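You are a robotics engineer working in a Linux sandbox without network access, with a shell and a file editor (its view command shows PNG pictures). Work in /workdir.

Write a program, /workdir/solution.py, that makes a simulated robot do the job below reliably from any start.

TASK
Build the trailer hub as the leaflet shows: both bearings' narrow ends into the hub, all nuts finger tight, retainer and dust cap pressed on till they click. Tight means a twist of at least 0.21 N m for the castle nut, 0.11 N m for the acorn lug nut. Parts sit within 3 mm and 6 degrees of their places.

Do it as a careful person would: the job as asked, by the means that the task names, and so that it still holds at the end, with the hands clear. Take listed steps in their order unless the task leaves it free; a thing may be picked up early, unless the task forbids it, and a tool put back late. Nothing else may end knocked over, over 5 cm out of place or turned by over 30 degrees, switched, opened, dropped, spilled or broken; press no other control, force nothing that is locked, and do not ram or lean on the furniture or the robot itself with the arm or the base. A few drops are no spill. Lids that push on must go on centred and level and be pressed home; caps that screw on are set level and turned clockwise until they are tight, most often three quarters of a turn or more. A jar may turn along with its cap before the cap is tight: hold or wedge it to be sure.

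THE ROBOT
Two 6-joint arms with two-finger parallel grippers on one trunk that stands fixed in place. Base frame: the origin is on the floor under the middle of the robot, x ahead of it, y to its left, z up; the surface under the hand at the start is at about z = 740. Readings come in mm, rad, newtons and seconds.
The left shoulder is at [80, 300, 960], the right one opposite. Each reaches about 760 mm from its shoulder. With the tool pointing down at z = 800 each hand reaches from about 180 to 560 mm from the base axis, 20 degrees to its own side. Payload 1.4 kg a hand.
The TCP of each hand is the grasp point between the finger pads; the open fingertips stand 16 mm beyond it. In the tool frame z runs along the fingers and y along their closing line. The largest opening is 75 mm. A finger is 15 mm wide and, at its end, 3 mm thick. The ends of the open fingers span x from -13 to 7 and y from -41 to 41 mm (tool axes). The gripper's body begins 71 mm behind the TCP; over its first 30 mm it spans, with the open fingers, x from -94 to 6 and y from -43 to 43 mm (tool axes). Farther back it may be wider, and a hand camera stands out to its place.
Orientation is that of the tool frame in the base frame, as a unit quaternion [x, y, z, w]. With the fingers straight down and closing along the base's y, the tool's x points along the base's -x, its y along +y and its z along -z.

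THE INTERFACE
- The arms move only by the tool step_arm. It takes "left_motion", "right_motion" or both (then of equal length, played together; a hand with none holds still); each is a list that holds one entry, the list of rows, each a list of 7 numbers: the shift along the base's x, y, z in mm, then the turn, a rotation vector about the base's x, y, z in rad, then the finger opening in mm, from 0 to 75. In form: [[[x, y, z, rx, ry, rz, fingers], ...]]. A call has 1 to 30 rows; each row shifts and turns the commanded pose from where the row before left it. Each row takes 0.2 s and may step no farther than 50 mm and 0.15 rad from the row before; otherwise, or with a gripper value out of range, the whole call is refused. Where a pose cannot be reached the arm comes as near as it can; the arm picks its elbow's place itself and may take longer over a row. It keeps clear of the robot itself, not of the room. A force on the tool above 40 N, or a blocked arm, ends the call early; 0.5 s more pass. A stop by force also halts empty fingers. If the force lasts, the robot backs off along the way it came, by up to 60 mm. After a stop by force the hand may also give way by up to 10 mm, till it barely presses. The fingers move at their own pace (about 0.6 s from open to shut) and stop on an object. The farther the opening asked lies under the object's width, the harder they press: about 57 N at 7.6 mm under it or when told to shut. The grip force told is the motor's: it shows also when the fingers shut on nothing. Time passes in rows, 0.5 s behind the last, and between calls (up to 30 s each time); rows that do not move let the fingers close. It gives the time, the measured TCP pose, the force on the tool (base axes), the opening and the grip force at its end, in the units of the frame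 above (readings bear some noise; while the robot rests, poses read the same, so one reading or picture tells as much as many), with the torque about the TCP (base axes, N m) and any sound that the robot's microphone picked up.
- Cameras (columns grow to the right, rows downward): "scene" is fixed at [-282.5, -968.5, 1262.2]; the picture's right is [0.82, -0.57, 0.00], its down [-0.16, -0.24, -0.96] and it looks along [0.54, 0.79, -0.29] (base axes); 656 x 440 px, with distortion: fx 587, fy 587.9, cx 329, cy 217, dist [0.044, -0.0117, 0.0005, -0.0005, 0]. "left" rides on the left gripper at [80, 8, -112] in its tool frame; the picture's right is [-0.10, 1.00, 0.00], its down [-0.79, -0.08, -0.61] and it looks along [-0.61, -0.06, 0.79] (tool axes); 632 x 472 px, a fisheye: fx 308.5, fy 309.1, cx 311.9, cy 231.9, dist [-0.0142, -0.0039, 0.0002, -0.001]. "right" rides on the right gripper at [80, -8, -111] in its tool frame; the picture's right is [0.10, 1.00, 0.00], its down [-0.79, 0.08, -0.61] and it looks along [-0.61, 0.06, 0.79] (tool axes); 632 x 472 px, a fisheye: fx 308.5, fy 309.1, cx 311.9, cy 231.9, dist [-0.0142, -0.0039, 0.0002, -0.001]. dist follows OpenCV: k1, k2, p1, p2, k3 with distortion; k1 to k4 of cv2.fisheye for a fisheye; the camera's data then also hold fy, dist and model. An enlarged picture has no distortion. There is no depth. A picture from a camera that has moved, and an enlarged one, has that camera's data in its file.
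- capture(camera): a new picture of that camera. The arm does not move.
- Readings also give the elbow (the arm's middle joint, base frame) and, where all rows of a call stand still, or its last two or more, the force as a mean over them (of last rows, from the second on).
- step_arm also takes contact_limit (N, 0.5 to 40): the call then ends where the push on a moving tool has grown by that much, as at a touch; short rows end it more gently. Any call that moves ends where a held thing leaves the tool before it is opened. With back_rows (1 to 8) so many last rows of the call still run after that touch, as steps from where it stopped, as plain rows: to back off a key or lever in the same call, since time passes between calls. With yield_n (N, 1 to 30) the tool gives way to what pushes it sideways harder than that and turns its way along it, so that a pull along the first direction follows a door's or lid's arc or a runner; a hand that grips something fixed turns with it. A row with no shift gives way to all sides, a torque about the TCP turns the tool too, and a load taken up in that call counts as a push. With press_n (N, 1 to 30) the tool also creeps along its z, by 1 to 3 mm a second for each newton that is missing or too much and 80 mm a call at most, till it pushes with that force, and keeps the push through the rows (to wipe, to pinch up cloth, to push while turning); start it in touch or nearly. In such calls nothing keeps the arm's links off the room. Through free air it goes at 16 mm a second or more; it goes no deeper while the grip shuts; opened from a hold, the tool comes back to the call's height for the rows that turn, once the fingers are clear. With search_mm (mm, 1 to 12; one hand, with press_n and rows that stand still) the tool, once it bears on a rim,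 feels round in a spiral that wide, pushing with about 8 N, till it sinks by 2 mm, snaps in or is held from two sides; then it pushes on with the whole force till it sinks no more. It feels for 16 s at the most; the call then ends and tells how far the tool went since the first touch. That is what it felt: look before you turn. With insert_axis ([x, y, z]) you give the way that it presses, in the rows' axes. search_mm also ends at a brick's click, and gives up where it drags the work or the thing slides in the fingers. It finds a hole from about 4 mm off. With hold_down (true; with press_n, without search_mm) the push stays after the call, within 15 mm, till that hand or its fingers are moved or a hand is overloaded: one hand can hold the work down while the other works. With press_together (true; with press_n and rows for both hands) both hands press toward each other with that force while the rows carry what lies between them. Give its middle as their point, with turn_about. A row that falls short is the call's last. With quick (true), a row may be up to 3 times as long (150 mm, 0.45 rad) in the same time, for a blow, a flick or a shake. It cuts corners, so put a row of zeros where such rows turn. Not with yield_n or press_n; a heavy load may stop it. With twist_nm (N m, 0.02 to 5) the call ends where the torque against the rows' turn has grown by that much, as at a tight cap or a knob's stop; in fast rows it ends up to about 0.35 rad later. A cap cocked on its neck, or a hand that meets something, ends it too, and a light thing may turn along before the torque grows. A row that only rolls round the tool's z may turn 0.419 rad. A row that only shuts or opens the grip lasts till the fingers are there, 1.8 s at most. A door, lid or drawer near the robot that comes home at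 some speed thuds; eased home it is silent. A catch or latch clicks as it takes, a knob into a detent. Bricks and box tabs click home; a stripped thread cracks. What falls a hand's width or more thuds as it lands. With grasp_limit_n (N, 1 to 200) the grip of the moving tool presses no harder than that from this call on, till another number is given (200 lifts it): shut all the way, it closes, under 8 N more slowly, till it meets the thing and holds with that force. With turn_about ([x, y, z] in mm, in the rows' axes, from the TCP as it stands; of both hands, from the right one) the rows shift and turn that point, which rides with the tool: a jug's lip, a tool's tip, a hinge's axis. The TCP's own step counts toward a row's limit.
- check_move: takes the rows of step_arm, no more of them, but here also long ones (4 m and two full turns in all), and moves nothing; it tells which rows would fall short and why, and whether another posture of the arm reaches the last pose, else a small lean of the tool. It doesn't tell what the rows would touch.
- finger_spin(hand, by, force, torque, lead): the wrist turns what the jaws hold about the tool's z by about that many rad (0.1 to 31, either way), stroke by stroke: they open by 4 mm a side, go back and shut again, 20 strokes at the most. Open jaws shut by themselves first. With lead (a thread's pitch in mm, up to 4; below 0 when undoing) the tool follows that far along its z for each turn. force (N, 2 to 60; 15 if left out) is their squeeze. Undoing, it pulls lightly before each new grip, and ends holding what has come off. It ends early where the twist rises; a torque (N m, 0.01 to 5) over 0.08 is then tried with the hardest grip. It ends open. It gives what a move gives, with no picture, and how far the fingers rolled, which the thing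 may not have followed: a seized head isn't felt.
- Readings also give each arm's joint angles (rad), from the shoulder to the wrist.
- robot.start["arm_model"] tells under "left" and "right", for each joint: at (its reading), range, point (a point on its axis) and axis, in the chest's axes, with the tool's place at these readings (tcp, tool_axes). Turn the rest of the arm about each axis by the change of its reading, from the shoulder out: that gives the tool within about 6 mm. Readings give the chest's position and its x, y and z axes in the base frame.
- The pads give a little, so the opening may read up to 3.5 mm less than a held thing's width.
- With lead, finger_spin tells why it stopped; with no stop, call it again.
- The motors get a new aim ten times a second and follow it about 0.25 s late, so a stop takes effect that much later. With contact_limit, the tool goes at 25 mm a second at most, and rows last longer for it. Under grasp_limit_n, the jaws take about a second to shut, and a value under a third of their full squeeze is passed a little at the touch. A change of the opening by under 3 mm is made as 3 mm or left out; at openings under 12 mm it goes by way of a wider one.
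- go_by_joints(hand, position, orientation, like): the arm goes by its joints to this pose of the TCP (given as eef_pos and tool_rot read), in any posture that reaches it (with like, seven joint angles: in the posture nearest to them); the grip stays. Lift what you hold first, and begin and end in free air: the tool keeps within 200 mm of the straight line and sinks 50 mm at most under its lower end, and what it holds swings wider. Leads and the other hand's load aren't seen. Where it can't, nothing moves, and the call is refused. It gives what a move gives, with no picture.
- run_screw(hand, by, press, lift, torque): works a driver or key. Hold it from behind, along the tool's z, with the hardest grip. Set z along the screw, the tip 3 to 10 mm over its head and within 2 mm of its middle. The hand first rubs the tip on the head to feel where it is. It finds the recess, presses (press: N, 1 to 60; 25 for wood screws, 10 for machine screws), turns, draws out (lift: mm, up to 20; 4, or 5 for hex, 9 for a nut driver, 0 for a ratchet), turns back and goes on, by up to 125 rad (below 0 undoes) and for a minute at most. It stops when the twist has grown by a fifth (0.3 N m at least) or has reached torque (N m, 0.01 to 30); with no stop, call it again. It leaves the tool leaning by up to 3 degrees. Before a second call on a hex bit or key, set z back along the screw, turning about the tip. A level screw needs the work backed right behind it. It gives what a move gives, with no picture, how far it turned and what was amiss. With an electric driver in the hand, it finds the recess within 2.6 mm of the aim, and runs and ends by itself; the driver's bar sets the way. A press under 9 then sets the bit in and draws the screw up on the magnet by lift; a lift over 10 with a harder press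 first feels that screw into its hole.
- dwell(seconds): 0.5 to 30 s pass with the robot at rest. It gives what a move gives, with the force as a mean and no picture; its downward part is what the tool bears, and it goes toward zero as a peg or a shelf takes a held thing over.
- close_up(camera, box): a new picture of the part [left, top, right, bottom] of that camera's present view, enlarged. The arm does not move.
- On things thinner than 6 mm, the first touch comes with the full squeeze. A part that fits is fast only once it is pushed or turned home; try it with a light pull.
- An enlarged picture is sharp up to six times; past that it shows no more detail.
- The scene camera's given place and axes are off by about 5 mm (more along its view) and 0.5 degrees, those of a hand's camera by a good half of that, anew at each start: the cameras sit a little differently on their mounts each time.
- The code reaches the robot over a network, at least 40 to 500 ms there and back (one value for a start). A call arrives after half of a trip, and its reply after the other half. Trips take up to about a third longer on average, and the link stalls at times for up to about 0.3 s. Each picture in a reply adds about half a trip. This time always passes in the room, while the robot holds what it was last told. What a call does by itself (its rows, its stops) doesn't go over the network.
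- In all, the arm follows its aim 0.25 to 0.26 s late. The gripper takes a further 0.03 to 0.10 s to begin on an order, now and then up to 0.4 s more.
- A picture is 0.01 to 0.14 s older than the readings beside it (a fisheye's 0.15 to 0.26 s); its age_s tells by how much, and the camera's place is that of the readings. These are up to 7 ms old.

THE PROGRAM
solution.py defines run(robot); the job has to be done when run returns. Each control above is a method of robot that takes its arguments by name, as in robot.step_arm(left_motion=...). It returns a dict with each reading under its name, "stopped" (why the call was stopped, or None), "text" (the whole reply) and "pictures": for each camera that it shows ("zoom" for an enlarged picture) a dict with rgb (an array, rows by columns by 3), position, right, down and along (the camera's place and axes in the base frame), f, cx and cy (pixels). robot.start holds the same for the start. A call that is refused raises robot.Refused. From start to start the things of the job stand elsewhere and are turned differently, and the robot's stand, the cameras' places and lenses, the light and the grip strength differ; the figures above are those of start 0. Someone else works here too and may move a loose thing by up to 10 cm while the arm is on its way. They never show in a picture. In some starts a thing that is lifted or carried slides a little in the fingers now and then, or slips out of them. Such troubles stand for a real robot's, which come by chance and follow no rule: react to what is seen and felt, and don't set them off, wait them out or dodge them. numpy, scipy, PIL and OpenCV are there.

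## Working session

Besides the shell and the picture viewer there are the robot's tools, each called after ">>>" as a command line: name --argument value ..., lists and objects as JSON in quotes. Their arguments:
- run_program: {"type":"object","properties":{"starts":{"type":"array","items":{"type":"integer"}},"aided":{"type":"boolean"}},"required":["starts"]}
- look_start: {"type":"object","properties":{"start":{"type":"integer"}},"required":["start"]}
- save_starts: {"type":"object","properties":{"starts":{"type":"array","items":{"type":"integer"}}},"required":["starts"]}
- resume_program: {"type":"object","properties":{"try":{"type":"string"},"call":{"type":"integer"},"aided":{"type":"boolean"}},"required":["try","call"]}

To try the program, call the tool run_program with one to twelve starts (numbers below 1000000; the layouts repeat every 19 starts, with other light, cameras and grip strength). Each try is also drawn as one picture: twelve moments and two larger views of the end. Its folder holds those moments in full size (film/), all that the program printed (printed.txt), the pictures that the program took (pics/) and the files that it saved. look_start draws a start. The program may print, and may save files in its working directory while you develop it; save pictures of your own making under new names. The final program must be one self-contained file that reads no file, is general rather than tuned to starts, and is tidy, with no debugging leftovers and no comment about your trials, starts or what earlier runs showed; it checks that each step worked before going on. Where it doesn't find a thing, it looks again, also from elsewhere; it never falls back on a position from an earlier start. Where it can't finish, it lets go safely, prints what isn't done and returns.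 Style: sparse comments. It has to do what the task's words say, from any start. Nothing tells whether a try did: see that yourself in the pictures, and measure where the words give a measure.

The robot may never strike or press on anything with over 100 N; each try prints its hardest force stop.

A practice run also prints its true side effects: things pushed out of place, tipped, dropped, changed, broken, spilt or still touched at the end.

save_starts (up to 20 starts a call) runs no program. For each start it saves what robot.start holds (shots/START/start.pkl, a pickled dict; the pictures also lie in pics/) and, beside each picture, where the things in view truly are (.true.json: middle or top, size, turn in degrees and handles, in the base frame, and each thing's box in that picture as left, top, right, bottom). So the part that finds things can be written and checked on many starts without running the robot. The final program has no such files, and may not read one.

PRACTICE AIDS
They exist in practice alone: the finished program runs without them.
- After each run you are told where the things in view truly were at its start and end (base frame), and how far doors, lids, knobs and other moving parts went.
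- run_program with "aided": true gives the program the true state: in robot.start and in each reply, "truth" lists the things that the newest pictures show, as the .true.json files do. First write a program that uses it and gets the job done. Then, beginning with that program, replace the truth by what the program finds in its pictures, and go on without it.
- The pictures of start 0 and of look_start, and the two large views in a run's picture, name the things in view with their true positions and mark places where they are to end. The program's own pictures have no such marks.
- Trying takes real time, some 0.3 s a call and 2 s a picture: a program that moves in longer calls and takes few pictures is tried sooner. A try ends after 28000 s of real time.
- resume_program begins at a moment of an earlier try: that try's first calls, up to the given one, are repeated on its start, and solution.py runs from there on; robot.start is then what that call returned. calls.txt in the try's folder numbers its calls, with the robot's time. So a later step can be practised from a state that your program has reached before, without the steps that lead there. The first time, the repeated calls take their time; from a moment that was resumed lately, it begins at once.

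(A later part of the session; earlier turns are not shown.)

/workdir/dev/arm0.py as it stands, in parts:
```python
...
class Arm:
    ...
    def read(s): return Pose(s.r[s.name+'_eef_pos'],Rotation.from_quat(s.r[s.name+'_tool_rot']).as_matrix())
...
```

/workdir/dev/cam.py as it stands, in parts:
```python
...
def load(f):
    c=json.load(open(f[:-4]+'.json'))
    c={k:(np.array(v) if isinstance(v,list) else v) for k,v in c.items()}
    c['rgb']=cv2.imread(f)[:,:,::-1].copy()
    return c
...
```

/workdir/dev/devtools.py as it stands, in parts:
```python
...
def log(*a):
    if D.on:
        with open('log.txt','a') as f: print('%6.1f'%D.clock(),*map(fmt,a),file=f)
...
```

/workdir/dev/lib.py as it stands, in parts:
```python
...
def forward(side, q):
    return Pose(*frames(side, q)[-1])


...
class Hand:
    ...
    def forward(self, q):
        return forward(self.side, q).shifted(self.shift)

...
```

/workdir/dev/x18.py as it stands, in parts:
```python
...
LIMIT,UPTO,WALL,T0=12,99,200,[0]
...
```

>>> run_program --starts '[133,135,136,137,138,141,142,143,144,148,150,151]' --aided true

```text
start 133: the program ran to its end; ended at 2552 s after 1339 calls; force stops 0; side effects: none; picture: runs/058_start133/film.png
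truly, at the start (base frame, mm): hub grease seal middle [276.0, -129.0, 745.0], turned -108.0 degrees; tapered hub bearing middle [454.0, -177.0, 757.0], turned -34.0 degrees; alloy wheel hub middle [389.0, 363.0, 777.0], turned 4.0 degrees; tapered hub bearing middle [350.0, -230.0, 757.0], turned -90.0 degrees; spindle washer middle [435.0, -240.0, 759.0], turned -90.0 degrees; castle nut middle [515.0, 171.0, 754.0], turned -21.0 degrees; nut retainer middle [519.0, 88.0, 754.0], turned 88.0 degrees; hub dust cap middle [280.0, 187.0, 758.0], turned -99.0 degrees; acorn lug nut middle [585.0, -192.0, 750.0], turned -145.0 degrees; acorn lug nut middle [582.0, -135.0, 750.0], turned 133.0 degrees; acorn lug nut middle [406.0, -10.0, 752.0], turned 123.0 degrees; acorn lug nut middle [369.0, -117.0, 760.0], turned 5.0 degrees; acorn lug nut middle [488.0, -303.0, 750.0], turned 100.0 degrees; hub parts board middle [425.0, -155.0, 749.0], turned -90.0 degrees; leaflet middle [753.0, 110.0, 873.0], turned -104.0 degrees
truly, at the end (base frame, mm): alloy wheel hub middle [450.0, 99.0, 834.0], turned -17.0 degrees; hub dust cap middle [449.0, 99.0, 885.0], turned -84.0 degrees; acorn lug nut middle [402.0, 132.0, 866.0], turned -161.0 degrees; acorn lug nut middle [506.0, 101.0, 866.0], turned -30.0 degrees; acorn lug nut middle [403.0, 65.0, 866.0], turned 121.0 degrees; acorn lug nut middle [465.0, 154.0, 866.0], turned 158.0 degrees; acorn lug nut middle [468.0, 46.0, 866.0], turned 71.0 degrees
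DONE troubles 1 cpu 149 min 81

start 135: the program ran to its end; ended at 2181 s after 1152 calls; force stops 0; side effects: none; picture: runs/058_start135/film.png
truly, at the start (base frame, mm): hub grease seal middle [244.0, 370.0, 745.0], turned -85.0 degrees; tapered hub bearing middle [337.0, -32.0, 757.0], turned -138.0 degrees; alloy wheel hub middle [392.0, 498.0, 777.0], turned 173.0 degrees; tapered hub bearing middle [266.0, -113.0, 757.0], turned -94.0 degrees; spindle washer middle [350.0, -130.0, 759.0], turned -94.0 degrees; castle nut middle [294.0, 305.0, 748.0], turned 57.0 degrees; nut retainer middle [568.0, -88.0, 747.0], turned 147.0 degrees; hub dust cap middle [252.0, 497.0, 758.0], turned 118.0 degrees; acorn lug nut middle [307.0, 225.0, 750.0], turned 170.0 degrees; acorn lug nut middle [437.0, -206.0, 750.0], turned 149.0 degrees; acorn lug nut middle [486.0, -3.0, 750.0], turned -9.0 degrees; acorn lug nut middle [235.0, 125.0, 750.0], turned -42.0 degrees; acorn lug nut middle [533.0, 172.0, 750.0], turned 120.0 degrees; hub parts board middle [347.0, -44.0, 749.0], turned -94.0 degrees; leaflet middle [707.0, 279.0, 873.0], turned -93.0 degrees
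truly, at the end (base frame, mm): alloy wheel hub middle [399.0, 251.0, 834.0], turned 154.0 degrees; hub dust cap middle [400.0, 251.0, 885.0], turned 92.0 degrees; acorn lug nut middle [390.0, 307.0, 866.0], turned 21.0 degrees; acorn lug nut middle [375.0, 199.0, 866.0], turned 178.0 degrees; acorn lug nut middle [441.0, 211.0, 866.0], turned -158.0 degrees; acorn lug nut middle [451.0, 277.0, 866.0], turned 2.0 degrees; acorn lug nut middle [343.0, 259.0, 866.0], turned 10.0 degrees
DONE troubles 1 cpu 139 min 71

start 136: the program ran to its end; ended at 2375 s after 1251 calls; force stops 1, the hardest at 40 N; side effects: none; picture: runs/058_start136/film.png
truly, at the start (base frame, mm): hub grease seal middle [435.0, 46.0, 750.0], turned 56.0 degrees; tapered hub bearing middle [257.0, -10.0, 747.0], turned 52.0 degrees; alloy wheel hub middle [422.0, 322.0, 777.0], turned -149.0 degrees; tapered hub bearing middle [350.0, -180.0, 757.0], turned -90.0 degrees; spindle washer middle [435.0, -190.0, 759.0], turned -90.0 degrees; castle nut middle [581.0, 291.0, 748.0], turned 150.0 degrees; nut retainer middle [448.0, -31.0, 757.0], turned 55.0 degrees; hub dust cap middle [274.0, 166.0, 758.0], turned -120.0 degrees; acorn lug nut middle [381.0, -257.0, 750.0], turned -35.0 degrees; acorn lug nut middle [334.0, 67.0, 750.0], turned -28.0 degrees; acorn lug nut middle [273.0, -129.0, 750.0], turned 35.0 degrees; acorn lug nut middle [528.0, -64.0, 760.0], turned 125.0 degrees; acorn lug nut middle [589.0, -211.0, 750.0], turned 61.0 degrees; hub parts board middle [425.0, -105.0, 749.0], turned -90.0 degrees; leaflet middle [756.0, 216.0, 873.0], turned -89.0 degrees
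truly, at the end (base frame, mm): alloy wheel hub middle [449.0, 149.0, 834.0], turned -142.0 degrees; hub dust cap middle [449.0, 150.0, 885.0], turned -88.0 degrees; acorn lug nut middle [394.0, 166.0, 866.0], turned -136.0 degrees; acorn lug nut middle [447.0, 207.0, 866.0], turned 46.0 degrees; acorn lug nut middle [503.0, 169.0, 866.0], turned 105.0 degrees; acorn lug nut middle [417.0, 103.0, 866.0], turned 142.0 degrees; acorn lug nut middle [484.0, 105.0, 866.0], turned 129.0 degrees
DONE troubles 3 cpu 127 min 78

start 137: the program ran to its end; ended at 2250 s after 1314 calls; force stops 0; side effects: none; picture: runs/058_start137/film.png
truly, at the start (base frame, mm): hub grease seal middle [492.0, 410.0, 745.0], turned -16.0 degrees; tapered hub bearing middle [665.0, 105.0, 747.0], turned -19.0 degrees; alloy wheel hub middle [343.0, 332.0, 777.0], turned 146.0 degrees; tapered hub bearing middle [400.0, -30.0, 757.0], turned -90.0 degrees; spindle washer middle [485.0, -40.0, 759.0], turned -90.0 degrees; castle nut middle [620.0, 225.0, 748.0], turned -116.0 degrees; nut retainer middle [591.0, 394.0, 747.0], turned -9.0 degrees; hub dust cap middle [368.0, 572.0, 758.0], turned -128.0 degrees; acorn lug nut middle [375.0, 193.0, 750.0], turned 120.0 degrees; acorn lug nut middle [332.0, -52.0, 750.0], turned -107.0 degrees; acorn lug nut middle [634.0, 327.0, 750.0], turned -163.0 degrees; acorn lug nut middle [646.0, -22.0, 750.0], turned -101.0 degrees; acorn lug nut middle [506.0, 92.0, 760.0], turned 5.0 degrees; hub parts board middle [475.0, 45.0, 749.0], turned -90.0 degrees; copper head gasket middle [380.0, -695.0, 755.0], turned -90.0 degrees; gasket rest middle [380.0, -695.0, 747.0], turned -90.0 degrees
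truly, at the end (base frame, mm): alloy wheel hub middle [499.0, 300.0, 834.0], turned 157.0 degrees; hub dust cap middle [500.0, 299.0, 885.0], turned -167.0 degrees; acorn lug nut middle [543.0, 262.0, 866.0], turned 133.0 degrees; acorn lug nut middle [549.0, 329.0, 866.0], turned -43.0 degrees; acorn lug nut middle [487.0, 355.0, 866.0], turned 70.0 degrees; acorn lug nut middle [477.0, 247.0, 866.0], turned 161.0 degrees; acorn lug nut middle [443.0, 304.0, 866.0], turned -120.0 degrees
DONE troubles 3 cpu 135 min 72

start 138: the program ran to its end; ended at 2294 s after 1203 calls; force stops 0; side effects: none; picture: runs/058_start138/film.png
truly, at the start (base frame, mm): hub grease seal middle [341.0, 168.0, 751.0], turned 106.0 degrees; tapered hub bearing middle [492.0, 128.0, 757.0], turned -120.0 degrees; alloy wheel hub middle [508.0, 450.0, 777.0], turned -47.0 degrees; tapered hub bearing middle [411.0, -26.0, 757.0], turned -83.0 degrees; spindle washer middle [497.0, -26.0, 759.0], turned -83.0 degrees; castle nut middle [357.0, 320.0, 748.0], turned 40.0 degrees; nut retainer middle [550.0, 38.0, 757.0], turned -175.0 degrees; hub dust cap middle [319.0, 423.0, 758.0], turned -110.0 degrees; acorn lug nut middle [415.0, 290.0, 750.0], turned -164.0 degrees; acorn lug nut middle [596.0, -118.0, 750.0], turned 65.0 degrees; acorn lug nut middle [640.0, 297.0, 750.0], turned 176.0 degrees; acorn lug nut middle [542.0, -127.0, 750.0], turned 72.0 degrees; acorn lug nut middle [289.0, 24.0, 750.0], turned 118.0 degrees; hub parts board middle [477.0, 57.0, 749.0], turned -83.0 degrees; leaflet middle [812.0, 326.0, 873.0], turned -95.0 degrees; copper head gasket middle [380.0, -695.0, 755.0], turned -90.0 degrees
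truly, at the end (base frame, mm): alloy wheel hub middle [501.0, 299.0, 834.0], turned -56.0 degrees; hub dust cap middle [500.0, 300.0, 885.0], turned -139.0 degrees; acorn lug nut middle [484.0, 355.0, 866.0], turned 8.0 degrees; acorn lug nut middle [545.0, 265.0, 866.0], turned 161.0 degrees; acorn lug nut middle [481.0, 246.0, 866.0], turned -130.0 degrees; acorn lug nut middle [443.0, 302.0, 866.0], turned 18.0 degrees; acorn lug nut middle [547.0, 332.0, 866.0], turned 1.0 degrees
DONE troubles 0 cpu 138 min 76

start 141: the program ran to its end; ended at 2239 s after 1197 calls; force stops 0; side effects: none; picture: runs/058_start141/film.png
truly, at the start (base frame, mm): hub grease seal middle [320.0, -122.0, 745.0], turned -113.0 degrees; tapered hub bearing middle [323.0, 285.0, 747.0], turned 150.0 degrees; alloy wheel hub middle [411.0, 590.0, 777.0], turned 35.0 degrees; tapered hub bearing middle [361.0, -18.0, 757.0], turned -93.0 degrees; spindle washer middle [445.0, -32.0, 759.0], turned -93.0 degrees; castle nut middle [588.0, 340.0, 748.0], turned 145.0 degrees; nut retainer middle [476.0, 36.0, 757.0], turned 178.0 degrees; hub dust cap middle [288.0, 388.0, 758.0], turned 99.0 degrees; acorn lug nut middle [394.0, 436.0, 750.0], turned 145.0 degrees; acorn lug nut middle [517.0, 437.0, 750.0], turned 50.0 degrees; acorn lug nut middle [452.0, -101.0, 750.0], turned -36.0 degrees; acorn lug nut middle [526.0, 35.0, 760.0], turned 89.0 degrees; acorn lug nut middle [567.0, -20.0, 750.0], turned 0.0 degrees; hub parts board middle [439.0, 54.0, 749.0], turned -93.0 degrees; leaflet middle [768.0, 305.0, 873.0], turned -100.0 degrees; copper head gasket middle [330.0, -695.0, 755.0], turned -90.0 degrees
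truly, at the end (base frame, mm): alloy wheel hub middle [451.0, 301.0, 834.0], turned 9.0 degrees; hub dust cap middle [450.0, 301.0, 885.0], turned 37.0 degrees; acorn lug nut middle [424.0, 250.0, 866.0], turned 160.0 degrees; acorn lug nut middle [501.0, 326.0, 866.0], turned 20.0 degrees; acorn lug nut middle [442.0, 357.0, 866.0], turned -165.0 degrees; acorn lug nut middle [394.0, 310.0, 866.0], turned 19.0 degrees; acorn lug nut middle [490.0, 260.0, 866.0], turned 52.0 degrees
DONE troubles 4 cpu 131 min 70

start 142: the program ran to its end; ended at 3265 s after 1737 calls; force stops 0; side effects: wj lug on the floor; picture: runs/058_start142/film.png
truly, at the start (base frame, mm): hub grease seal middle [484.0, -97.0, 755.0], turned 73.0 degrees; tapered hub bearing middle [360.0, 23.0, 747.0], turned 165.0 degrees; alloy wheel hub middle [570.0, 272.0, 777.0], turned -132.0 degrees; tapered hub bearing middle [457.0, -170.0, 757.0], turned -92.0 degrees; spindle washer middle [542.0, -182.0, 759.0], turned -92.0 degrees; castle nut middle [390.0, -290.0, 748.0], turned -36.0 degrees; nut retainer middle [679.0, -275.0, 747.0], turned -16.0 degrees; hub dust cap middle [372.0, 270.0, 758.0], turned -11.0 degrees; acorn lug nut middle [576.0, -55.0, 760.0], turned -17.0 degrees; acorn lug nut middle [675.0, 19.0, 750.0], turned -161.0 degrees; acorn lug nut middle [395.0, -133.0, 750.0], turned -35.0 degrees; acorn lug nut middle [345.0, -89.0, 750.0], turned -159.0 degrees; acorn lug nut middle [390.0, -209.0, 750.0], turned 67.0 degrees; hub parts board middle [534.0, -97.0, 749.0], turned -92.0 degrees
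truly, at the end (base frame, mm): alloy wheel hub middle [549.0, 149.0, 834.0], turned -140.0 degrees; hub dust cap middle [550.0, 150.0, 885.0], turned -15.0 degrees; acorn lug nut middle [424.0, 120.0, 750.0], turned 73.0 degrees; acorn lug nut middle [546.0, 207.0, 866.0], turned 13.0 degrees; acorn lug nut middle [413.0, -106.0, 10.0], turned 75.0 degrees; acorn lug nut middle [520.0, 101.0, 866.0], turned 151.0 degrees; acorn lug nut middle [447.0, 327.0, 757.0], turned -59.0 degrees; hub parts board middle [535.0, -97.0, 749.0], turned -91.0 degrees; leaflet middle [843.0, 186.0, 873.0], turned -84.0 degrees
END Abort('trouble12') 10 troubles 12 min 87

start 143: the program ran to its end; ended at 1884 s after 1062 calls; force stops 0; side effects: none; picture: runs/058_start143/film.png
truly, at the start (base frame, mm): hub grease seal middle [312.0, 413.0, 745.0], turned 89.0 degrees; tapered hub bearing middle [356.0, 343.0, 747.0], turned 110.0 degrees; alloy wheel hub middle [498.0, 435.0, 777.0], turned 6.0 degrees; tapered hub bearing middle [350.0, -80.0, 757.0], turned -90.0 degrees; spindle washer middle [435.0, -90.0, 759.0], turned -90.0 degrees; castle nut middle [299.0, 211.0, 748.0], turned 3.0 degrees; nut retainer middle [296.0, 81.0, 754.0], turned -103.0 degrees; hub dust cap middle [315.0, 576.0, 758.0], turned -67.0 degrees; acorn lug nut middle [275.0, 9.0, 750.0], turned -120.0 degrees; acorn lug nut middle [346.0, 178.0, 750.0], turned -141.0 degrees; acorn lug nut middle [539.0, -130.0, 759.0], turned -94.0 degrees; acorn lug nut middle [249.0, -60.0, 750.0], turned 107.0 degrees; acorn lug nut middle [574.0, 66.0, 750.0], turned 29.0 degrees; hub parts board middle [425.0, -5.0, 749.0], turned -90.0 degrees; leaflet middle [736.0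, 155.0, 873.0], turned -97.0 degrees
truly, at the end (base frame, mm): alloy wheel hub middle [450.0, 250.0, 834.0], turned -55.0 degrees; hub dust cap middle [450.0, 251.0, 885.0], turned -120.0 degrees; acorn lug nut middle [393.0, 252.0, 866.0], turned 159.0 degrees; acorn lug nut middle [431.0, 197.0, 866.0], turned 100.0 degrees; acorn lug nut middle [433.0, 305.0, 866.0], turned -8.0 degrees; acorn lug nut middle [497.0, 283.0, 866.0], turned 8.0 degrees; acorn lug nut middle [495.0, 216.0, 866.0], turned 91.0 degrees
DONE troubles 0 cpu 114 min 63

start 144: the program ran to its end; ended at 2456 s after 1310 calls; force stops 0; side effects: none; picture: runs/058_start144/film.png
truly, at the start (base frame, mm): hub grease seal middle [613.0, -236.0, 745.0], turned 36.0 degrees; tapered hub bearing middle [300.0, -258.0, 752.0], turned -161.0 degrees; alloy wheel hub middle [465.0, 352.0, 777.0], turned 40.0 degrees; tapered hub bearing middle [355.0, -185.0, 757.0], turned -90.0 degrees; spindle washer middle [439.0, -195.0, 759.0], turned -90.0 degrees; castle nut middle [340.0, 193.0, 748.0], turned -133.0 degrees; nut retainer middle [489.0, -54.0, 757.0], turned 0.0 degrees; hub dust cap middle [264.0, 411.0, 758.0], turned 23.0 degrees; acorn lug nut middle [284.0, 92.0, 750.0], turned -112.0 degrees; acorn lug nut middle [359.0, -96.0, 760.0], turned 63.0 degrees; acorn lug nut middle [586.0, 182.0, 750.0], turned -10.0 degrees; acorn lug nut middle [292.0, -5.0, 753.0], turned -124.0 degrees; acorn lug nut middle [376.0, 66.0, 750.0], turned 39.0 degrees; hub parts board middle [430.0, -110.0, 749.0], turned -90.0 degrees; leaflet middle [719.0, 46.0, 873.0], turned -88.0 degrees
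truly, at the end (base frame, mm): alloy wheel hub middle [452.0, 150.0, 834.0], turned -11.0 degrees; hub dust cap middle [451.0, 150.0, 885.0], turned -70.0 degrees; acorn lug nut middle [401.0, 178.0, 866.0], turned 6.0 degrees; acorn lug nut middle [475.0, 98.0, 866.0], turned -90.0 degrees; acorn lug nut middle [462.0, 206.0, 866.0], turned -131.0 degrees; acorn lug nut middle [409.0, 111.0, 866.0], turned 140.0 degrees; acorn lug nut middle [508.0, 157.0, 866.0], turned -142.0 degrees
DONE troubles 2 cpu 150 min 75

start 148: the program ran to its end; ended at 2506 s after 1270 calls; force stops 0; side effects: none; picture: runs/058_start148/film.png
truly, at the start (base frame, mm): hub grease seal middle [581.0, 124.0, 745.0], turned 61.0 degrees; tapered hub bearing middle [312.0, -44.0, 757.0], turned -123.0 degrees; alloy wheel hub middle [485.0, 357.0, 777.0], turned 80.0 degrees; tapered hub bearing middle [350.0, -230.0, 757.0], turned -90.0 degrees; spindle washer middle [435.0, -240.0, 759.0], turned -90.0 degrees; castle nut middle [512.0, 18.0, 753.0], turned 31.0 degrees; nut retainer middle [336.0, -164.0, 757.0], turned 32.0 degrees; hub dust cap middle [309.0, 224.0, 758.0], turned -109.0 degrees; acorn lug nut middle [380.0, 3.0, 750.0], turned 107.0 degrees; acorn lug nut middle [332.0, 88.0, 750.0], turned -55.0 degrees; acorn lug nut middle [584.0, -24.0, 750.0], turned -167.0 degrees; acorn lug nut middle [467.0, -322.0, 750.0], turned -138.0 degrees; acorn lug nut middle [278.0, -225.0, 750.0], turned 120.0 degrees; hub parts board middle [425.0, -155.0, 749.0], turned -90.0 degrees; leaflet middle [767.0, 77.0, 873.0], turned -80.0 degrees
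truly, at the end (base frame, mm): alloy wheel hub middle [451.0, 101.0, 834.0], turned 55.0 degrees; hub dust cap middle [450.0, 100.0, 885.0], turned -125.0 degrees; acorn lug nut middle [507.0, 101.0, 866.0], turned -3.0 degrees; acorn lug nut middle [467.0, 155.0, 866.0], turned -20.0 degrees; acorn lug nut middle [403.0, 133.0, 866.0], turned 48.0 degrees; acorn lug nut middle [469.0, 46.0, 866.0], turned -151.0 degrees; acorn lug nut middle [405.0, 66.0, 866.0], turned 155.0 degrees
DONE troubles 1 cpu 117 min 78

start 150: the program ran to its end; ended at 4075 s after 1834 calls; force stops 0; side effects: none; picture: runs/058_start150/film.png
truly, at the start (base frame, mm): hub grease seal middle [307.0, -19.0, 745.0], turned -37.0 degrees; tapered hub bearing middle [562.0, 115.0, 753.0], turned 150.0 degrees; alloy wheel hub middle [398.0, 406.0, 777.0], turned 104.0 degrees; tapered hub bearing middle [417.0, -163.0, 757.0], turned -91.0 degrees; spindle washer middle [502.0, -175.0, 759.0], turned -91.0 degrees; castle nut middle [585.0, 313.0, 748.0], turned -121.0 degrees; nut retainer middle [344.0, 128.0, 747.0], turned 96.0 degrees; hub dust cap middle [360.0, 237.0, 758.0], turned -31.0 degrees; acorn lug nut middle [555.0, -91.0, 760.0], turned -167.0 degrees; acorn lug nut middle [569.0, 192.0, 755.0], turned 85.0 degrees; acorn lug nut middle [618.0, 239.0, 750.0], turned -24.0 degrees; acorn lug nut middle [348.0, -99.0, 750.0], turned -97.0 degrees; acorn lug nut middle [539.0, -23.0, 760.0], turned 76.0 degrees; hub parts board middle [494.0, -90.0, 749.0], turned -91.0 degrees; leaflet middle [818.0, 177.0, 873.0], turned -82.0 degrees
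truly, at the end (base frame, mm): alloy wheel hub middle [500.0, 201.0, 834.0], turned 74.0 degrees; hub dust cap middle [500.0, 201.0, 885.0], turned -104.0 degrees; acorn lug nut middle [468.0, 153.0, 866.0], turned 127.0 degrees; acorn lug nut middle [554.0, 220.0, 866.0], turned 44.0 degrees; acorn lug nut middle [535.0, 156.0, 866.0], turned 21.0 degrees; acorn lug nut middle [498.0, 258.0, 866.0], turned -4.0 degrees; acorn lug nut middle [445.0, 216.0, 866.0], turned 146.0 degrees
DONE troubles 10 cpu 389 min 111

start 151: the program ran to its end; ended at 2436 s after 1211 calls; force stops 0; side effects: none; picture: runs/058_start151/film.png
truly, at the start (base frame, mm): hub grease seal middle [567.0, 224.0, 745.0], turned 26.0 degrees; tapered hub bearing middle [342.0, 278.0, 747.0], turned 176.0 degrees; alloy wheel hub middle [435.0, 508.0, 777.0], turned 34.0 degrees; tapered hub bearing middle [351.0, -50.0, 757.0], turned -90.0 degrees; spindle washer middle [436.0, -61.0, 759.0], turned -90.0 degrees; castle nut middle [551.0, 147.0, 755.0], turned -19.0 degrees; nut retainer middle [296.0, -170.0, 747.0], turned 107.0 degrees; hub dust cap middle [275.0, 425.0, 758.0], turned 121.0 degrees; acorn lug nut middle [270.0, -52.0, 750.0], turned 167.0 degrees; acorn lug nut middle [608.0, -100.0, 750.0], turned -129.0 degrees; acorn lug nut middle [425.0, -183.0, 750.0], turned 79.0 degrees; acorn lug nut middle [257.0, 70.0, 750.0], turned -54.0 degrees; acorn lug nut middle [452.0, 14.0, 760.0], turned 134.0 degrees; hub parts board middle [426.0, 24.0, 749.0], turned -90.0 degrees; leaflet middle [731.0, 217.0, 873.0], turned -87.0 degrees
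truly, at the end (base frame, mm): alloy wheel hub middle [450.0, 250.0, 834.0], turned 1.0 degrees; hub dust cap middle [450.0, 250.0, 885.0], turned 45.0 degrees; acorn lug nut middle [448.0, 307.0, 866.0], turned 21.0 degrees; acorn lug nut middle [417.0, 203.0, 866.0], turned 147.0 degrees; acorn lug nut middle [484.0, 205.0, 866.0], turned 149.0 degrees; acorn lug nut middle [395.0, 266.0, 866.0], turned 5.0 degrees; acorn lug nut middle [503.0, 269.0, 866.0], turned 8.0 degrees
DONE troubles 0 cpu 119 min 76
```

```bash
cd /workdir; mkdir -p bak/logs058; for d in runs/058_*; do cp $d/log.txt bak/logs058/$(basename $d).txt; done; grep TROUBLE runs/058_*/log.txt | grep -v import | sed "s/runs.058_start//; s/.log.txt//; s/'persist', //; s/'//g" | cut -c1-220; grep -h WALL runs/058_start143/log.txt | tail -1
```

```text
133:1301.4 TROUBLE lug nut 0 Trouble("something is in the fingers way") [fit, put_on, fetch, shift, restage, take, pick_up, close_in]
135: 857.2 TROUBLE lug nut 0 Trouble(stopped in row 6 (left hand): the held thing left the tool; the commanded pose is now the measured one) [fit, put_on, bring_on, travel, follow, send]
136: 243.6 TROUBLE grease seal 0 Trouble("something is in the fingers way") [fit, put_on, fetch, take, pick_up, close_in]
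136: 664.5 TROUBLE castle nut 0 Trouble(stopped in row 3 (left hand): the force on the tool passed its limit at 40 N (the readings are from after the stop); the commanded pose is now the measured one) [fit, run_down, scr
136:1671.9 TROUBLE lug nut 0 Trouble(the arm fell short) [fit, run_down, screw, regrip, follow, send]
137: 580.6 TROUBLE castle nut 0 Trouble(stopped in row 6 (left hand): the held thing left the tool; the commanded pose is now the measured one) [fit, put_on, fetch, take, pick_up, withdraw, line, follow, send]
137:1874.7 TROUBLE lug nut 0 Trouble(stopped in row 6 (right hand): the held thing left the tool; the commanded pose is now the measured one) [fit, put_on, fetch, shift, restage, take, pick_up, withdraw, line, follow, se
137:2184.9 TROUBLE lug nut 1 Trouble(the arm fell short) [fit, run_down, screw, regrip, follow, send]
141:1662.0 TROUBLE lug nut 0 Trouble(stopped in row 11 (right hand): the held thing left the tool; the commanded pose is now the measured one) [fit, put_on, fetch, shift, restage, put, travel, follow, send]
141:1906.9 TROUBLE lug nut 0 Trouble("something is in the fingers way") [fit, put_on, fetch, shift, restage, take, pick_up, close_in]
141:1925.6 TROUBLE lug nut 1 Trouble("something is in the fingers way") [fit, put_on, fetch, shift, restage, take, pick_up, close_in]
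141:1946.1 TROUBLE lug nut 2 Trouble("something is in the fingers way") [fit, put_on, fetch, shift, restage, take, pick_up, close_in]
142: 205.6 TROUBLE grease seal 0 Trouble(no free grasp) [fit, put_on, fetch, take, cheapest]
142: 671.8 TROUBLE castle nut 0 Trouble(stopped in row 17 (left hand): the held thing left the tool; the commanded pose is now the measured one) [fit, put_on, bring_on, enter, sink, wriggle, follow, send]
142: 853.8 TROUBLE retainer 0 Trouble("something is in the fingers way") [fit, put_on, fetch, shift, restage, take, pick_up, close_in]
142:1821.3 TROUBLE lug nut 0 Trouble(stopped in row 7 (left hand): the held thing left the tool; the commanded pose is now the measured one) [fit, put_on, bring_on, travel, follow, send]
142:2080.6 TROUBLE lug nut 1 Missing(cannot find the lug nut) [fit, run_down, judge]
142:2337.6 TROUBLE lug nut 2 Trouble(the lug nut sits askew) [fit, run_down, judge]
142:2470.6 TROUBLE lug nut 3 Trouble("something is in the fingers way") [fit, put_on, fetch, shift, restage, take, pick_up, close_in]
142:2554.2 TROUBLE lug nut 4 Trouble(stopped in row 6 (left hand): the held thing left the tool; the commanded pose is now the measured one) [fit, put_on, fetch, shift, restage, take, pick_up, withdraw, line, follow, sen
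142:2780.3 TROUBLE lug nut 5 Trouble(cannot get the lug nut ready) [fit, put_on, fetch]
142:2987.4 TROUBLE lug nut 6 Trouble(cannot get the lug nut ready) [fit, put_on, fetch]
142:3119.5 TROUBLE lug nut 7 Trouble(stopped in row 6 (left hand): the held thing left the tool; the commanded pose is now the measured one) [fit, put_on, fetch, shift, restage, take, pick_up, withdraw, line, follow, sen
142:3265.1 TROUBLE lug nut 8 Trouble(the arm fell short) [fit, put_on, fetch, shift, restage, take, pick_up, close_in, dip, send]
144: 834.0 TROUBLE castle nut 0 Trouble(the arm fell short) [fit, run_down, screw, grip, send]
144:2183.1 TROUBLE lug nut 0 Trouble(stopped in row 9 (left hand): the held thing left the tool; the commanded pose is now the measured one) [fit, put_on, bring_on, travel, follow, send]
148: 418.5 TROUBLE hub 0 Trouble(stopped in row 7 (left hand): the held thing left the tool; the commanded pose is now the measured one) [fit, put_on, fetch, take, pick_up, withdraw, line, follow, send]
150: 509.4 TROUBLE hub 0 Missing(cannot find the lug nut) [fit, put_on, clear_round_spindle, shift, restage, put, see]
150: 803.8 TROUBLE hub 1 Missing(cannot find the lug nut) [fit, put_on, clear_round_spindle, shift, restage, take, pick_up, glimpse, see]
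150:1389.2 TROUBLE castle nut 0 Trouble(stopped in row 18 (left hand): the held thing left the tool; the commanded pose is now the measured one) [fit, put_on, bring_on, enter, sink, wriggle, follow, send]
150:2581.6 TROUBLE lug nut 0 Trouble(cannot get a grip on the lug nut) [fit, run_down, screw, regrip]
150:2665.8 TROUBLE lug nut 1 Trouble(the arm fell short) [fit, run_down, screw, regrip, follow, send]
150:3201.0 TROUBLE lug nut 0 Fast(cannot lift the lug nut) [fit, put_on, fetch, take, pick_up, withdraw]
150:3226.7 TROUBLE lug nut 1 Missing(cannot find the lug nut) [fit, run_down, judge]
150:3649.8 TROUBLE lug nut 2 Fast(cannot lift the lug nut) [fit, put_on, fetch, take, pick_up, withdraw]
150:3845.9 TROUBLE lug nut 3 Trouble(cannot make out the lug nut) [fit, put_on, bring_on, enter, feel]
150:3883.7 TROUBLE lug nut 4 Trouble(cannot get a grip on the lug nut) [fit, run_down, screw, regrip]
1878.2 WALL 3792 cpu 114 {'go_by_joints': (2, 1), 'step_arm': (816, 3291), 'capture': (27, 50), 'close_up': (216, 292)}
```

```bash
cd /workdir; cat > dev/lg.sh <<'E'
#!/bin/bash
# lg.sh RUN_startN t0 t1 [exclude]
awk -v a=$2 -v b=$3 '$1+0>=a && $1+0<=b' /workdir/runs/$1/log.txt | grep -Ev "settle|SAVED|WALL${4:+|$4}" | sed -E "s/ +/ /g; s/\[ /[/g; s/ \]/]/g; s/array//g; s/np.float64//g; s/; the commanded pose is now the measured one//" | cut -c1-${W:-200}
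E
chmod +x dev/lg.sh; dev/lg.sh 058_start142 1760 2480 "travel|stroke|regrip|sink|close in|gripping|truth"
```

```text
1764.0 see lug nut (([1.19, 2.08, -2.25]), 93.2) 0.71
1766.5 see lug nut (([1.7 , -1.87, -0.52]), 92.9) 0.71
1776.5 lifted lug nut w 20.70 56.00
1776.5 feel lug nut [0. 2.71 0.27] [-0.17 0.34 -0.17] 0.72 w 20.70
1791.3 see lug nut (([-0.69, -2.37, -1.01]), 0.7) 0.68
1791.3 put lug nut [357.68 63. 757.47] [-0.01 0.01 1.]
1806.7 see lug nut (([-1.68, -5.49, 2.83]), 1.4) 0.76
1808.5 see lug nut (([-0.09, 1.04, 0.26]), 1.0) 0.74
1818.4 lifted lug nut w 18.10 55.90
1818.4 feel lug nut [-2.53 -0.76 1.24] [0.1 0.05 -0.07] 0.77 w 18.10
1821.3 ! ['heard: thud, thud', 'stopped in row 7 (left hand): the held thing left the tool']
1831.7 fix board [-3.71 0.48 1.7] 0.70
1834.9 fix board [-3.32 1.31 1.4] 0.66
1840.5 fix board [-2.2 -0.1 1.85] 0.78
1850.2 fix board [-7.01 -2.54 -3.31] 0.77
1853.5 fix board [0.01 -3.59 -1.48] 0.74
1856.4 fix board [-3.04 -1.5 -0.95] 0.75
1859.6 fix board [-3.02 -0.65 -2.1] 0.72
1871.6 fix board [-1.5 -0.25 0.76] 0.76
1874.8 fix board [-5.91 3.12 -2.38] 0.53
1886.9 fix board [-3.35 -0.03 0.31] 0.52
1897.1 fix board [-0.33 -0.74 1.19] 0.70
1905.9 fix board [-0.76 0.86 2.28] 0.71
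1923.0 fix board [-1.57 -0.42 -1.29] 0.77
1930.2 fix board [2.05 -1.64 -0.5] 0.71
1934.3 fix board [-1.8 0.64 -0.05] 0.75
1945.7 fix board [-3.76 -0.5 1.13] 0.75
1950.2 fix board [4.75 2.45 0.9] 0.70
1955.9 fix board [-0.73 -0.27 -0.68] 0.76
1970.5 fix board [-3.85 -0.63 0.14] 0.52
1981.5 fix board [0.24 -1.17 0.85] 0.70
1990.5 fix board [-0.84 1.37 1.47] 0.72
2007.0 fix board [-2. -1.63 -2.19] 0.76
2011.9 fix board [-2.54 1.58 -1.66] 0.74
2015.8 fix board [-0.53 0.43 0.65] 0.78
2024.1 fix board [-1.9 2.97 -2.48] 0.77
2036.7 fix board [0.98 -0.06 -0.56] 0.68
2042.8 fix board [-2.1 0.13 0.04] 0.75
2055.5 fix board [-3.34 3.13 -5.55] 0.53
2061.2 hub [-0.21 0.53 0.52] tilt 0.16 spun 0.23 0.74
2061.2 inspect lug nut height 109.22 seat 109.60 [-19.33 -3.01 117.73] tilt 42.34 0.59
2064.6 hub [-0.18 2.66 1.66] tilt 0.03 spun -0.15 0.68
2068.2 hub [-0.66 -0.58 0.66] tilt 0.13 spun 0.09 0.71
2068.2 inspect lug nut height 96.42 seat 109.60 [-7.73 -2.04 101.81] tilt 2.09 0.54
2070.5 hub [0.34 2.22 2.05] tilt 0.12 spun -0.02 0.74
2070.5 hub [-0.03 2.17 2.01] tilt 0.16 spun 0.13 0.74
2074.9 hub [-0.26 2.57 1.68] tilt 0.00 spun -0.18 0.67
2078.7 hub [-0.7 -0.53 0.37] tilt 0.15 spun 0.09 0.72
2078.7 inspect lug nut height 95.74 seat 109.60 [-8.86 -2.08 102.87] tilt 1.46 0.55
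2080.6 hub [0.29 2.01 2.1] tilt 0.11 spun -0.01 0.73
2080.6 TROUBLE lug nut 1 Missing('cannot find the lug nut') ['fit', 'run_down', 'judge']
2084.9 fix board [-2.98 -3.8 3.11] 0.77
2088.1 fix board [-5.65 0.6 1.51] 0.72
2093.2 fix hub [-1.39 1.59 1.99] 0.51
2104.8 fix board [-7.3 -2.9 -3.44] 0.76
2108.1 fix board [0.14 -2.65 -1.24] 0.75
2111.0 fix board [-3.09 -0.28 -0.45] 0.76
2114.1 fix board [-2.46 -0.96 -1.82] 0.72
2126.2 fix board [-1.45 -0.03 0.44] 0.77
2129.4 fix board [-7.04 2.94 1.36] 0.56
2141.9 fix board [-3.66 -0.39 -0.51] 0.56
2152.2 fix board [-0.28 -0.67 1.43] 0.72
2160.7 fix board [-0.11 1.26 2.31] 0.71
2177.4 fix board [-4.04 -1.93 -2.22] 0.74
2183.9 fix board [-1.46 -3.3 -2.74] 0.72
2189.9 fix board [-0.78 1.67 -0.06] 0.73
2205.6 fix board [-5.47 0.61 -2.34] 0.71
2209.4 fix board [-0.14 0.13 1.06] 0.70
2214.2 fix board [-4.67 4. 0.06] 0.75
2230.9 fix board [-3.34 -0.35 -0.41] 0.54
2242.2 fix board [-0.11 -1.15 0.95] 0.69
2250.8 fix board [-0.44 1.14 1.52] 0.72
2267.4 fix board [-2.98 -1.99 -5.52] 0.75
2273.1 fix board [0.26 1.17 -1.52] 0.67
2277.0 fix board [-2.45 2.74 -0.4] 0.74
2290.6 fix board [-4.79 -0.1 0.73] 0.72
2294.8 fix board [-0.14 2.41 0.42] 0.72
2300.7 fix board [-0.31 2.21 -0.74] 0.73
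2317.7 hub [-0.39 -0.09 0.8] tilt 0.17 spun -0.16 0.75
2317.7 inspect lug nut height 105.46 seat 109.60 [-17.03 -2.71 112.32] tilt 41.52 0.62
2321.2 hub [0.65 2.22 2.82] tilt 0.21 spun 0.11 0.68
2324.9 hub [-0.87 -0.71 0.35] tilt 0.19 spun 0.10 0.71
2324.9 inspect lug nut height 95.97 seat 109.60 [-8.38 -2.34 102.42] tilt 1.68 0.53
2327.2 hub [0.17 2.08 2.09] tilt 0.09 spun -0.09 0.73
2327.2 inspect lug nut height 106.32 seat 109.60 [-19.55 -2. 115.43] tilt 41.65 0.65
2327.2 hub [0.06 1.92 2.06] tilt 0.12 spun 0.09 0.74
2327.2 inspect lug nut height 106.71 seat 109.60 [-22.56 -1.8 118.23] tilt 41.79 0.70
2331.9 hub [0. 2.31 1.68] tilt 0.11 spun -0.23 0.69
2335.7 hub [-0.62 -0.47 0.53] tilt 0.12 spun 0.23 0.72
2335.7 inspect lug nut height 94.62 seat 109.60 [-8.35 -1.71 100.98] tilt 0.49 0.60
2337.6 hub [0.09 2.08 2.01] tilt 0.15 spun -0.03 0.69
2337.6 TROUBLE lug nut 2 Trouble('the lug nut sits askew') ['fit', 'run_down', 'judge']
2343.2 hub [-1.31 3.47 0.75] tilt 0.47 spun -0.03 0.74
2351.5 spun hub 70.00 1 True
2351.5 hub [2.27 -4.82 3.09] tilt 0.41 spun -69.74 0.69
2355.3 hub [-1.69 -1.09 1.67] tilt 0.46 spun -0.01 0.74
2363.8 spun hub 65.00 2 False
2363.8 hub [1.02 1.14 0.27] tilt 0.17 spun -63.69 0.72
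2369.3 hub [-0.87 1.53 1.73] tilt 0.45 spun 0.01 0.71
2377.8 spun hub 65.00 2 False
2377.8 hub [-0.03 -2.02 -0.61] tilt 0.24 spun -61.03 0.69
2377.8 restage lug nut [389.64 -207.49 751.21] [(14.1, 'left'), (12.6, 'right')] rests [9. 9.07 9.13 9.2 9.27 9.33]
2396.9 see lug nut (([-3.75, -0.72, -3.73]), 93.5) 0.70
2399.5 see lug nut (([1.68, -1.55, -1.37]), 92.9) 0.75
2421.6 lifted lug nut w 20.70 56.10
2421.6 feel lug nut [1.64 2.63 -0.69] [0.02 -0.14 -0.15] 0.74 w 20.70
2435.7 see lug nut (([0.69, 0.95, 1.04]), 93.6) 0.70
2435.7 put lug nut [348.66 -44.95 750.92] [-0.55 0.83 -0.06]
2435.7 restage lug nut [348.66 -44.95 750.92] [(11.6, 'left'), (10.9, 'right')] rests [9. 9.07 9.13 9.2 9.27 9.33]
2446.7 see lug nut (([-0.85, 0.45, 2.]), 93.7) 0.77
2449.9 see lug nut (([0.86, -0.48, -0.76]), 93.6) 0.75
2470.6 TROUBLE lug nut 3 Trouble("something is in the fingers' way") ['fit', 'put_on', 'fetch', 'shift', 'restage', 'take', 'pick_up', 'close_in']
2476.2 restage lug nut [575.04 -56.67 761.04] [(15.6, 'left'), (12.7, 'right')] rests [9. 9.07 9.13 9.27 9.45 9.73]
```

View /workdir/runs/058_start142/film.png

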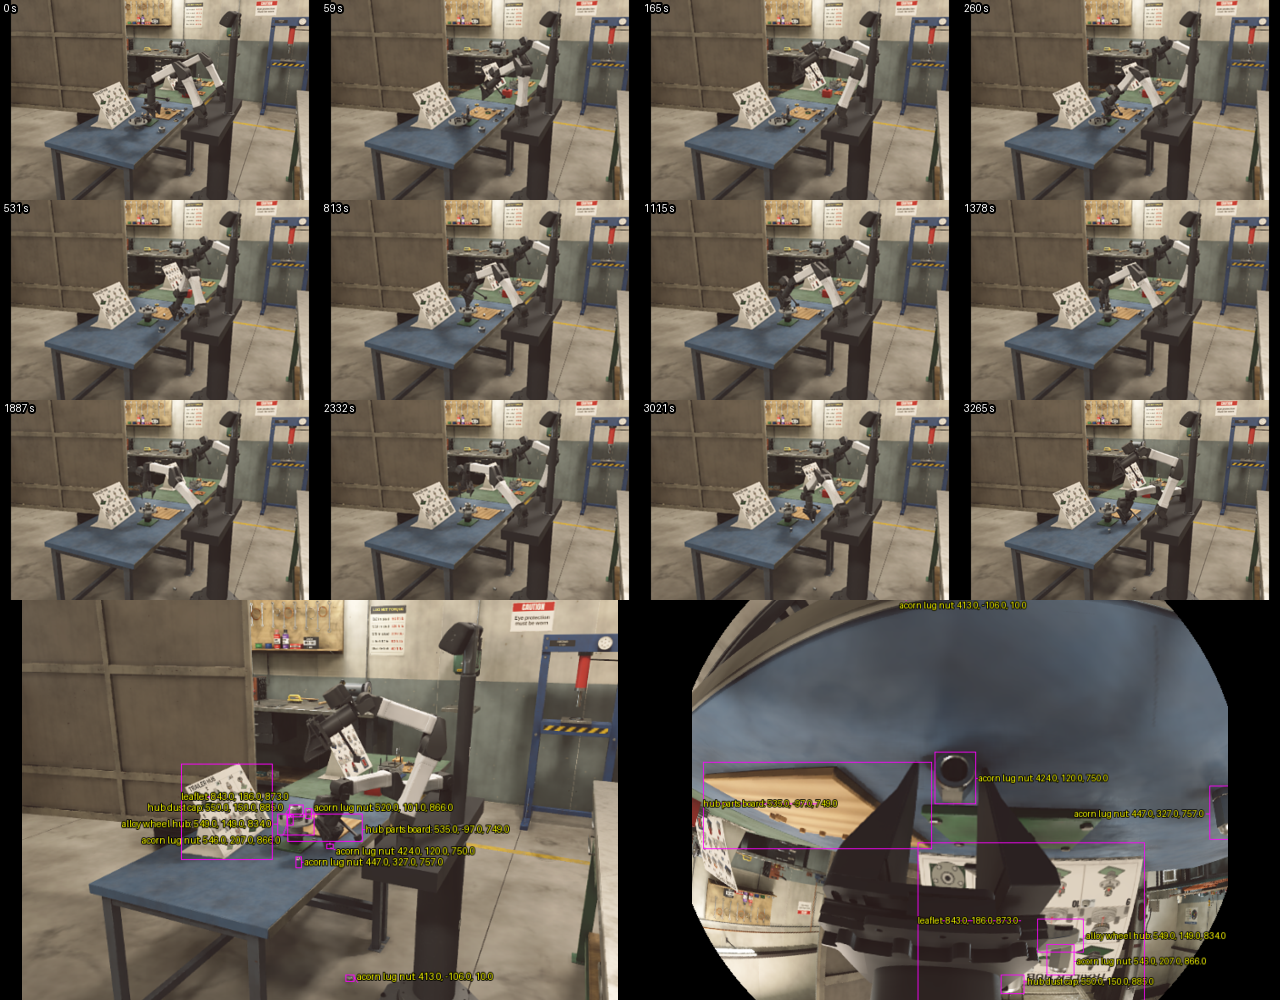

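```bash
cd /workdir; grep -A1 "spun hub" runs/058_*/log.txt | grep -v "^--" | sed "s/runs.058_start//; s/.log.txt//; s/  */ /g" | grep -v truth | paste - - | awk '{print $1,$2,$3,$4,$5,$6,$7,$(NF-1),$NF}'; grep -h "stopped\|heard" runs/058_*/log.txt | grep -v TROUBLE | sed -E "s/^ *[0-9.]+ +! //; s/row [0-9]+/row N/g; s/[0-9.]+ N m/X/g" | cut -c1-150 | sort | uniq -c | sort -rn | head -30
```

```text
133:1640.7 spun hub 40.00 2 False 133-1640.7 -39.41 0.67
133:1652.9 spun hub 40.00 2 False 133-1652.9 -36.01 0.68
133:1665.0 spun hub 35.00 2 False 133-1665.0 -32.74 0.66
137:1351.3 spun hub 40.00 2 False 137-1351.3 -40.12 0.70
137:1363.0 spun hub 40.00 2 False 137-1363.0 -39.58 0.69
137:1374.2 spun hub 40.00 2 False 137-1374.2 -39.55 0.70
138:1376.9 spun hub 35.00 2 False 138-1376.9 -35.18 0.68
138:1388.7 spun hub 35.00 2 False 138-1388.7 -34.82 0.68
138:1400.6 spun hub 35.00 2 False 138-1400.6 -34.80 0.69
138:1977.7 spun hub -35.00 2 True 138-1977.7 34.91 0.66
138:1990.0 spun hub -35.00 2 True 138-1990.0 34.80 0.64
138:2002.9 spun hub -35.00 2 True 138-2002.9 34.64 0.64
142:1718.3 spun hub 74.48 2 False 142-1718.3 -72.92 0.68
142:1732.6 spun hub 70.00 2 False 142-1732.6 -68.63 0.65
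142:1746.8 spun hub 70.00 2 False 142-1746.8 -68.22 0.65
142:2351.5 spun hub 70.00 1 True 142-2351.5 -69.74 0.69
142:2363.8 spun hub 65.00 2 False 142-2363.8 -63.69 0.72
142:2377.8 spun hub 65.00 2 False 142-2377.8 -61.03 0.69
148:1507.7 spun hub 35.00 2 False 148-1507.7 -35.31 0.70
148:1520.2 spun hub 35.00 2 False 148-1520.2 -34.96 0.71
148:1532.8 spun hub 35.00 2 False 148-1532.8 -34.97 0.71
150:2357.3 spun hub 45.00 2 False 150-2357.3 -45.20 0.69
150:2371.6 spun hub 45.00 2 False 150-2371.6 -45.00 0.68
150:2385.9 spun hub 45.00 2 False 150-2385.9 -45.00 0.69
150:3111.8 spun hub -45.00 2 True 150-3111.8 -28.48 0.55
150:3556.3 spun hub -45.00 2 True 150-3556.3 -27.54 0.54
150:3790.3 spun hub -45.00 2 True 150-3790.3 -27.45 0.56
     22 ['heard: snap']
      7 ['stopped in row N (left hand): the held thing left the tool; the commanded pose is now the measured one']
      2 ['heard: snap', 'stops so far: 1, the hardest at 40 N']
      1 ['stops so far: 1, the hardest at 40 N', 'stopped in row N (left hand): the force on the tool passed its limit at 40 N (the readings are from after th
      1 ['stopped in row N (right hand): the held thing left the tool; the commanded pose is now the measured one']
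      1 ['heard: thud, thud', 'stopped in row N (left hand): the held thing left the tool; the commanded pose is now the measured one']
      1 ['heard: thud', 'stopped in row N (right hand): the held thing left the tool; the commanded pose is now the measured one']
      1 ['heard: thud', 'stopped in row N (left hand): the held thing left the tool; the commanded pose is now the measured one']
      1     raise Trouble(self.reply["stopped"] or "the arm fell short")
```

```bash
cd /workdir; cat > dev/drops.py <<'E'
import sys,glob,pickle,re,numpy as np
sys.path.insert(0,'/workdir/dev')
from lib import *
np.set_printoptions(precision=0,suppress=True)
def loadall(f):
    out=[]
    with open(f,'rb') as h:
        while True:
            try: out.append(pickle.load(h))
            except EOFError: return out
for d in sorted(glob.glob('/workdir/runs/%s_*'%sys.argv[1])):
    L=open(d+'/log.txt').read().splitlines(); M=None
    for i,l in enumerate(L):
        if 'left the tool' in l and ' ! ' in l:
            t=float(l.split()[0]); M=M or loadall(d+'/moves.pkl')
            prev=[m for m in M if m['t']<t-.01 and m['held']][-1]; nxt=[m for m in M if m['t']>t+.01 and m['side']==prev['side']]
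            lift=[k for k in L[:i] if 'lifted' in k or 'gripping' in k][-1].split()
            print(d[-3:],t,prev['held'],'from',forward(prev['side'],prev['read']).p,'at',nxt and forward(prev['side'],nxt[0]['before']).p,'since %.1f'%(t-float(lift[0])),lift[1],re.findall('heard[^\']*|row \d+',l))
E
cd dev; python3 drops.py 058; sed -n 1,12p /workdir/runs/058_start142/calls.txt | cut -c1-200
```

```text
135 857.2 lug nut from [333.  40. 807.] at [337.  80. 847.] since 2.6 lifted ['row 6']
137 580.6 washer from [500. 299. 892.] at [421. 103. 811.] since 3.1 gripping, ['row 6']
137 1874.7 lug nut from [442. 303. 886.] at [ 345.  459. 1183.] since 3.2 gripping, ['row 6']
141 1662.0 lug nut from [527.  44. 816.] at [454.  10. 867.] since 4.0 lifted ['heard: thud', 'row 11']
142 671.8 castle nut from [548. 151. 905.] at [567. 149. 908.] since 27.2 lifted ['row 17']
142 1821.3 lug nut from [355.  61. 807.] at [379.  55. 928.] since 2.9 lifted ['heard: thud, thud', 'row 7']
142 2554.2 lug nut from [349.  95. 763.] at [ 354. -450. 1183.] since 3.2 gripping, ['row 6']
142 3119.5 lug nut from [445. 367. 769.] at [381. 104. 811.] since 3.4 gripping, ['row 6']
144 2183.1 lug nut from [354. -67. 807.] at [413. -22. 859.] since 3.4 lifted ['heard: thud', 'row 9']
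148 418.5 castle nut from [361. -58. 760.] at [504. 358. 882.] since 3.8 gripping, ['row 7']
150 1389.2 castle nut from [498. 197. 907.] at [520. 199. 906.] since 24.5 lifted ['row 18']
1 0.8 s go_by_joints
2 2.5 s step_arm
3 3.4 s go_by_joints
4 5.1 s step_arm
5 9.4 s step_arm
6 12.3 s step_arm
7 12.5 s capture
8 16.6 s step_arm
9 16.7 s capture
10 19.4 s step_arm
11 19.6 s capture
12 22.4 s step_arm/workdir/dev/drops.py:18: SyntaxWarning: invalid escape sequence '\d'
  print(d[-3:],t,prev['held'],'from',forward(prev['side'],prev['read']).p,'at',nxt and forward(prev['side'],nxt[0]['before']).p,'since %.1f'%(t-float(lift[0])),lift[1],re.findall('heard[^\']*|row \d+',l))
```

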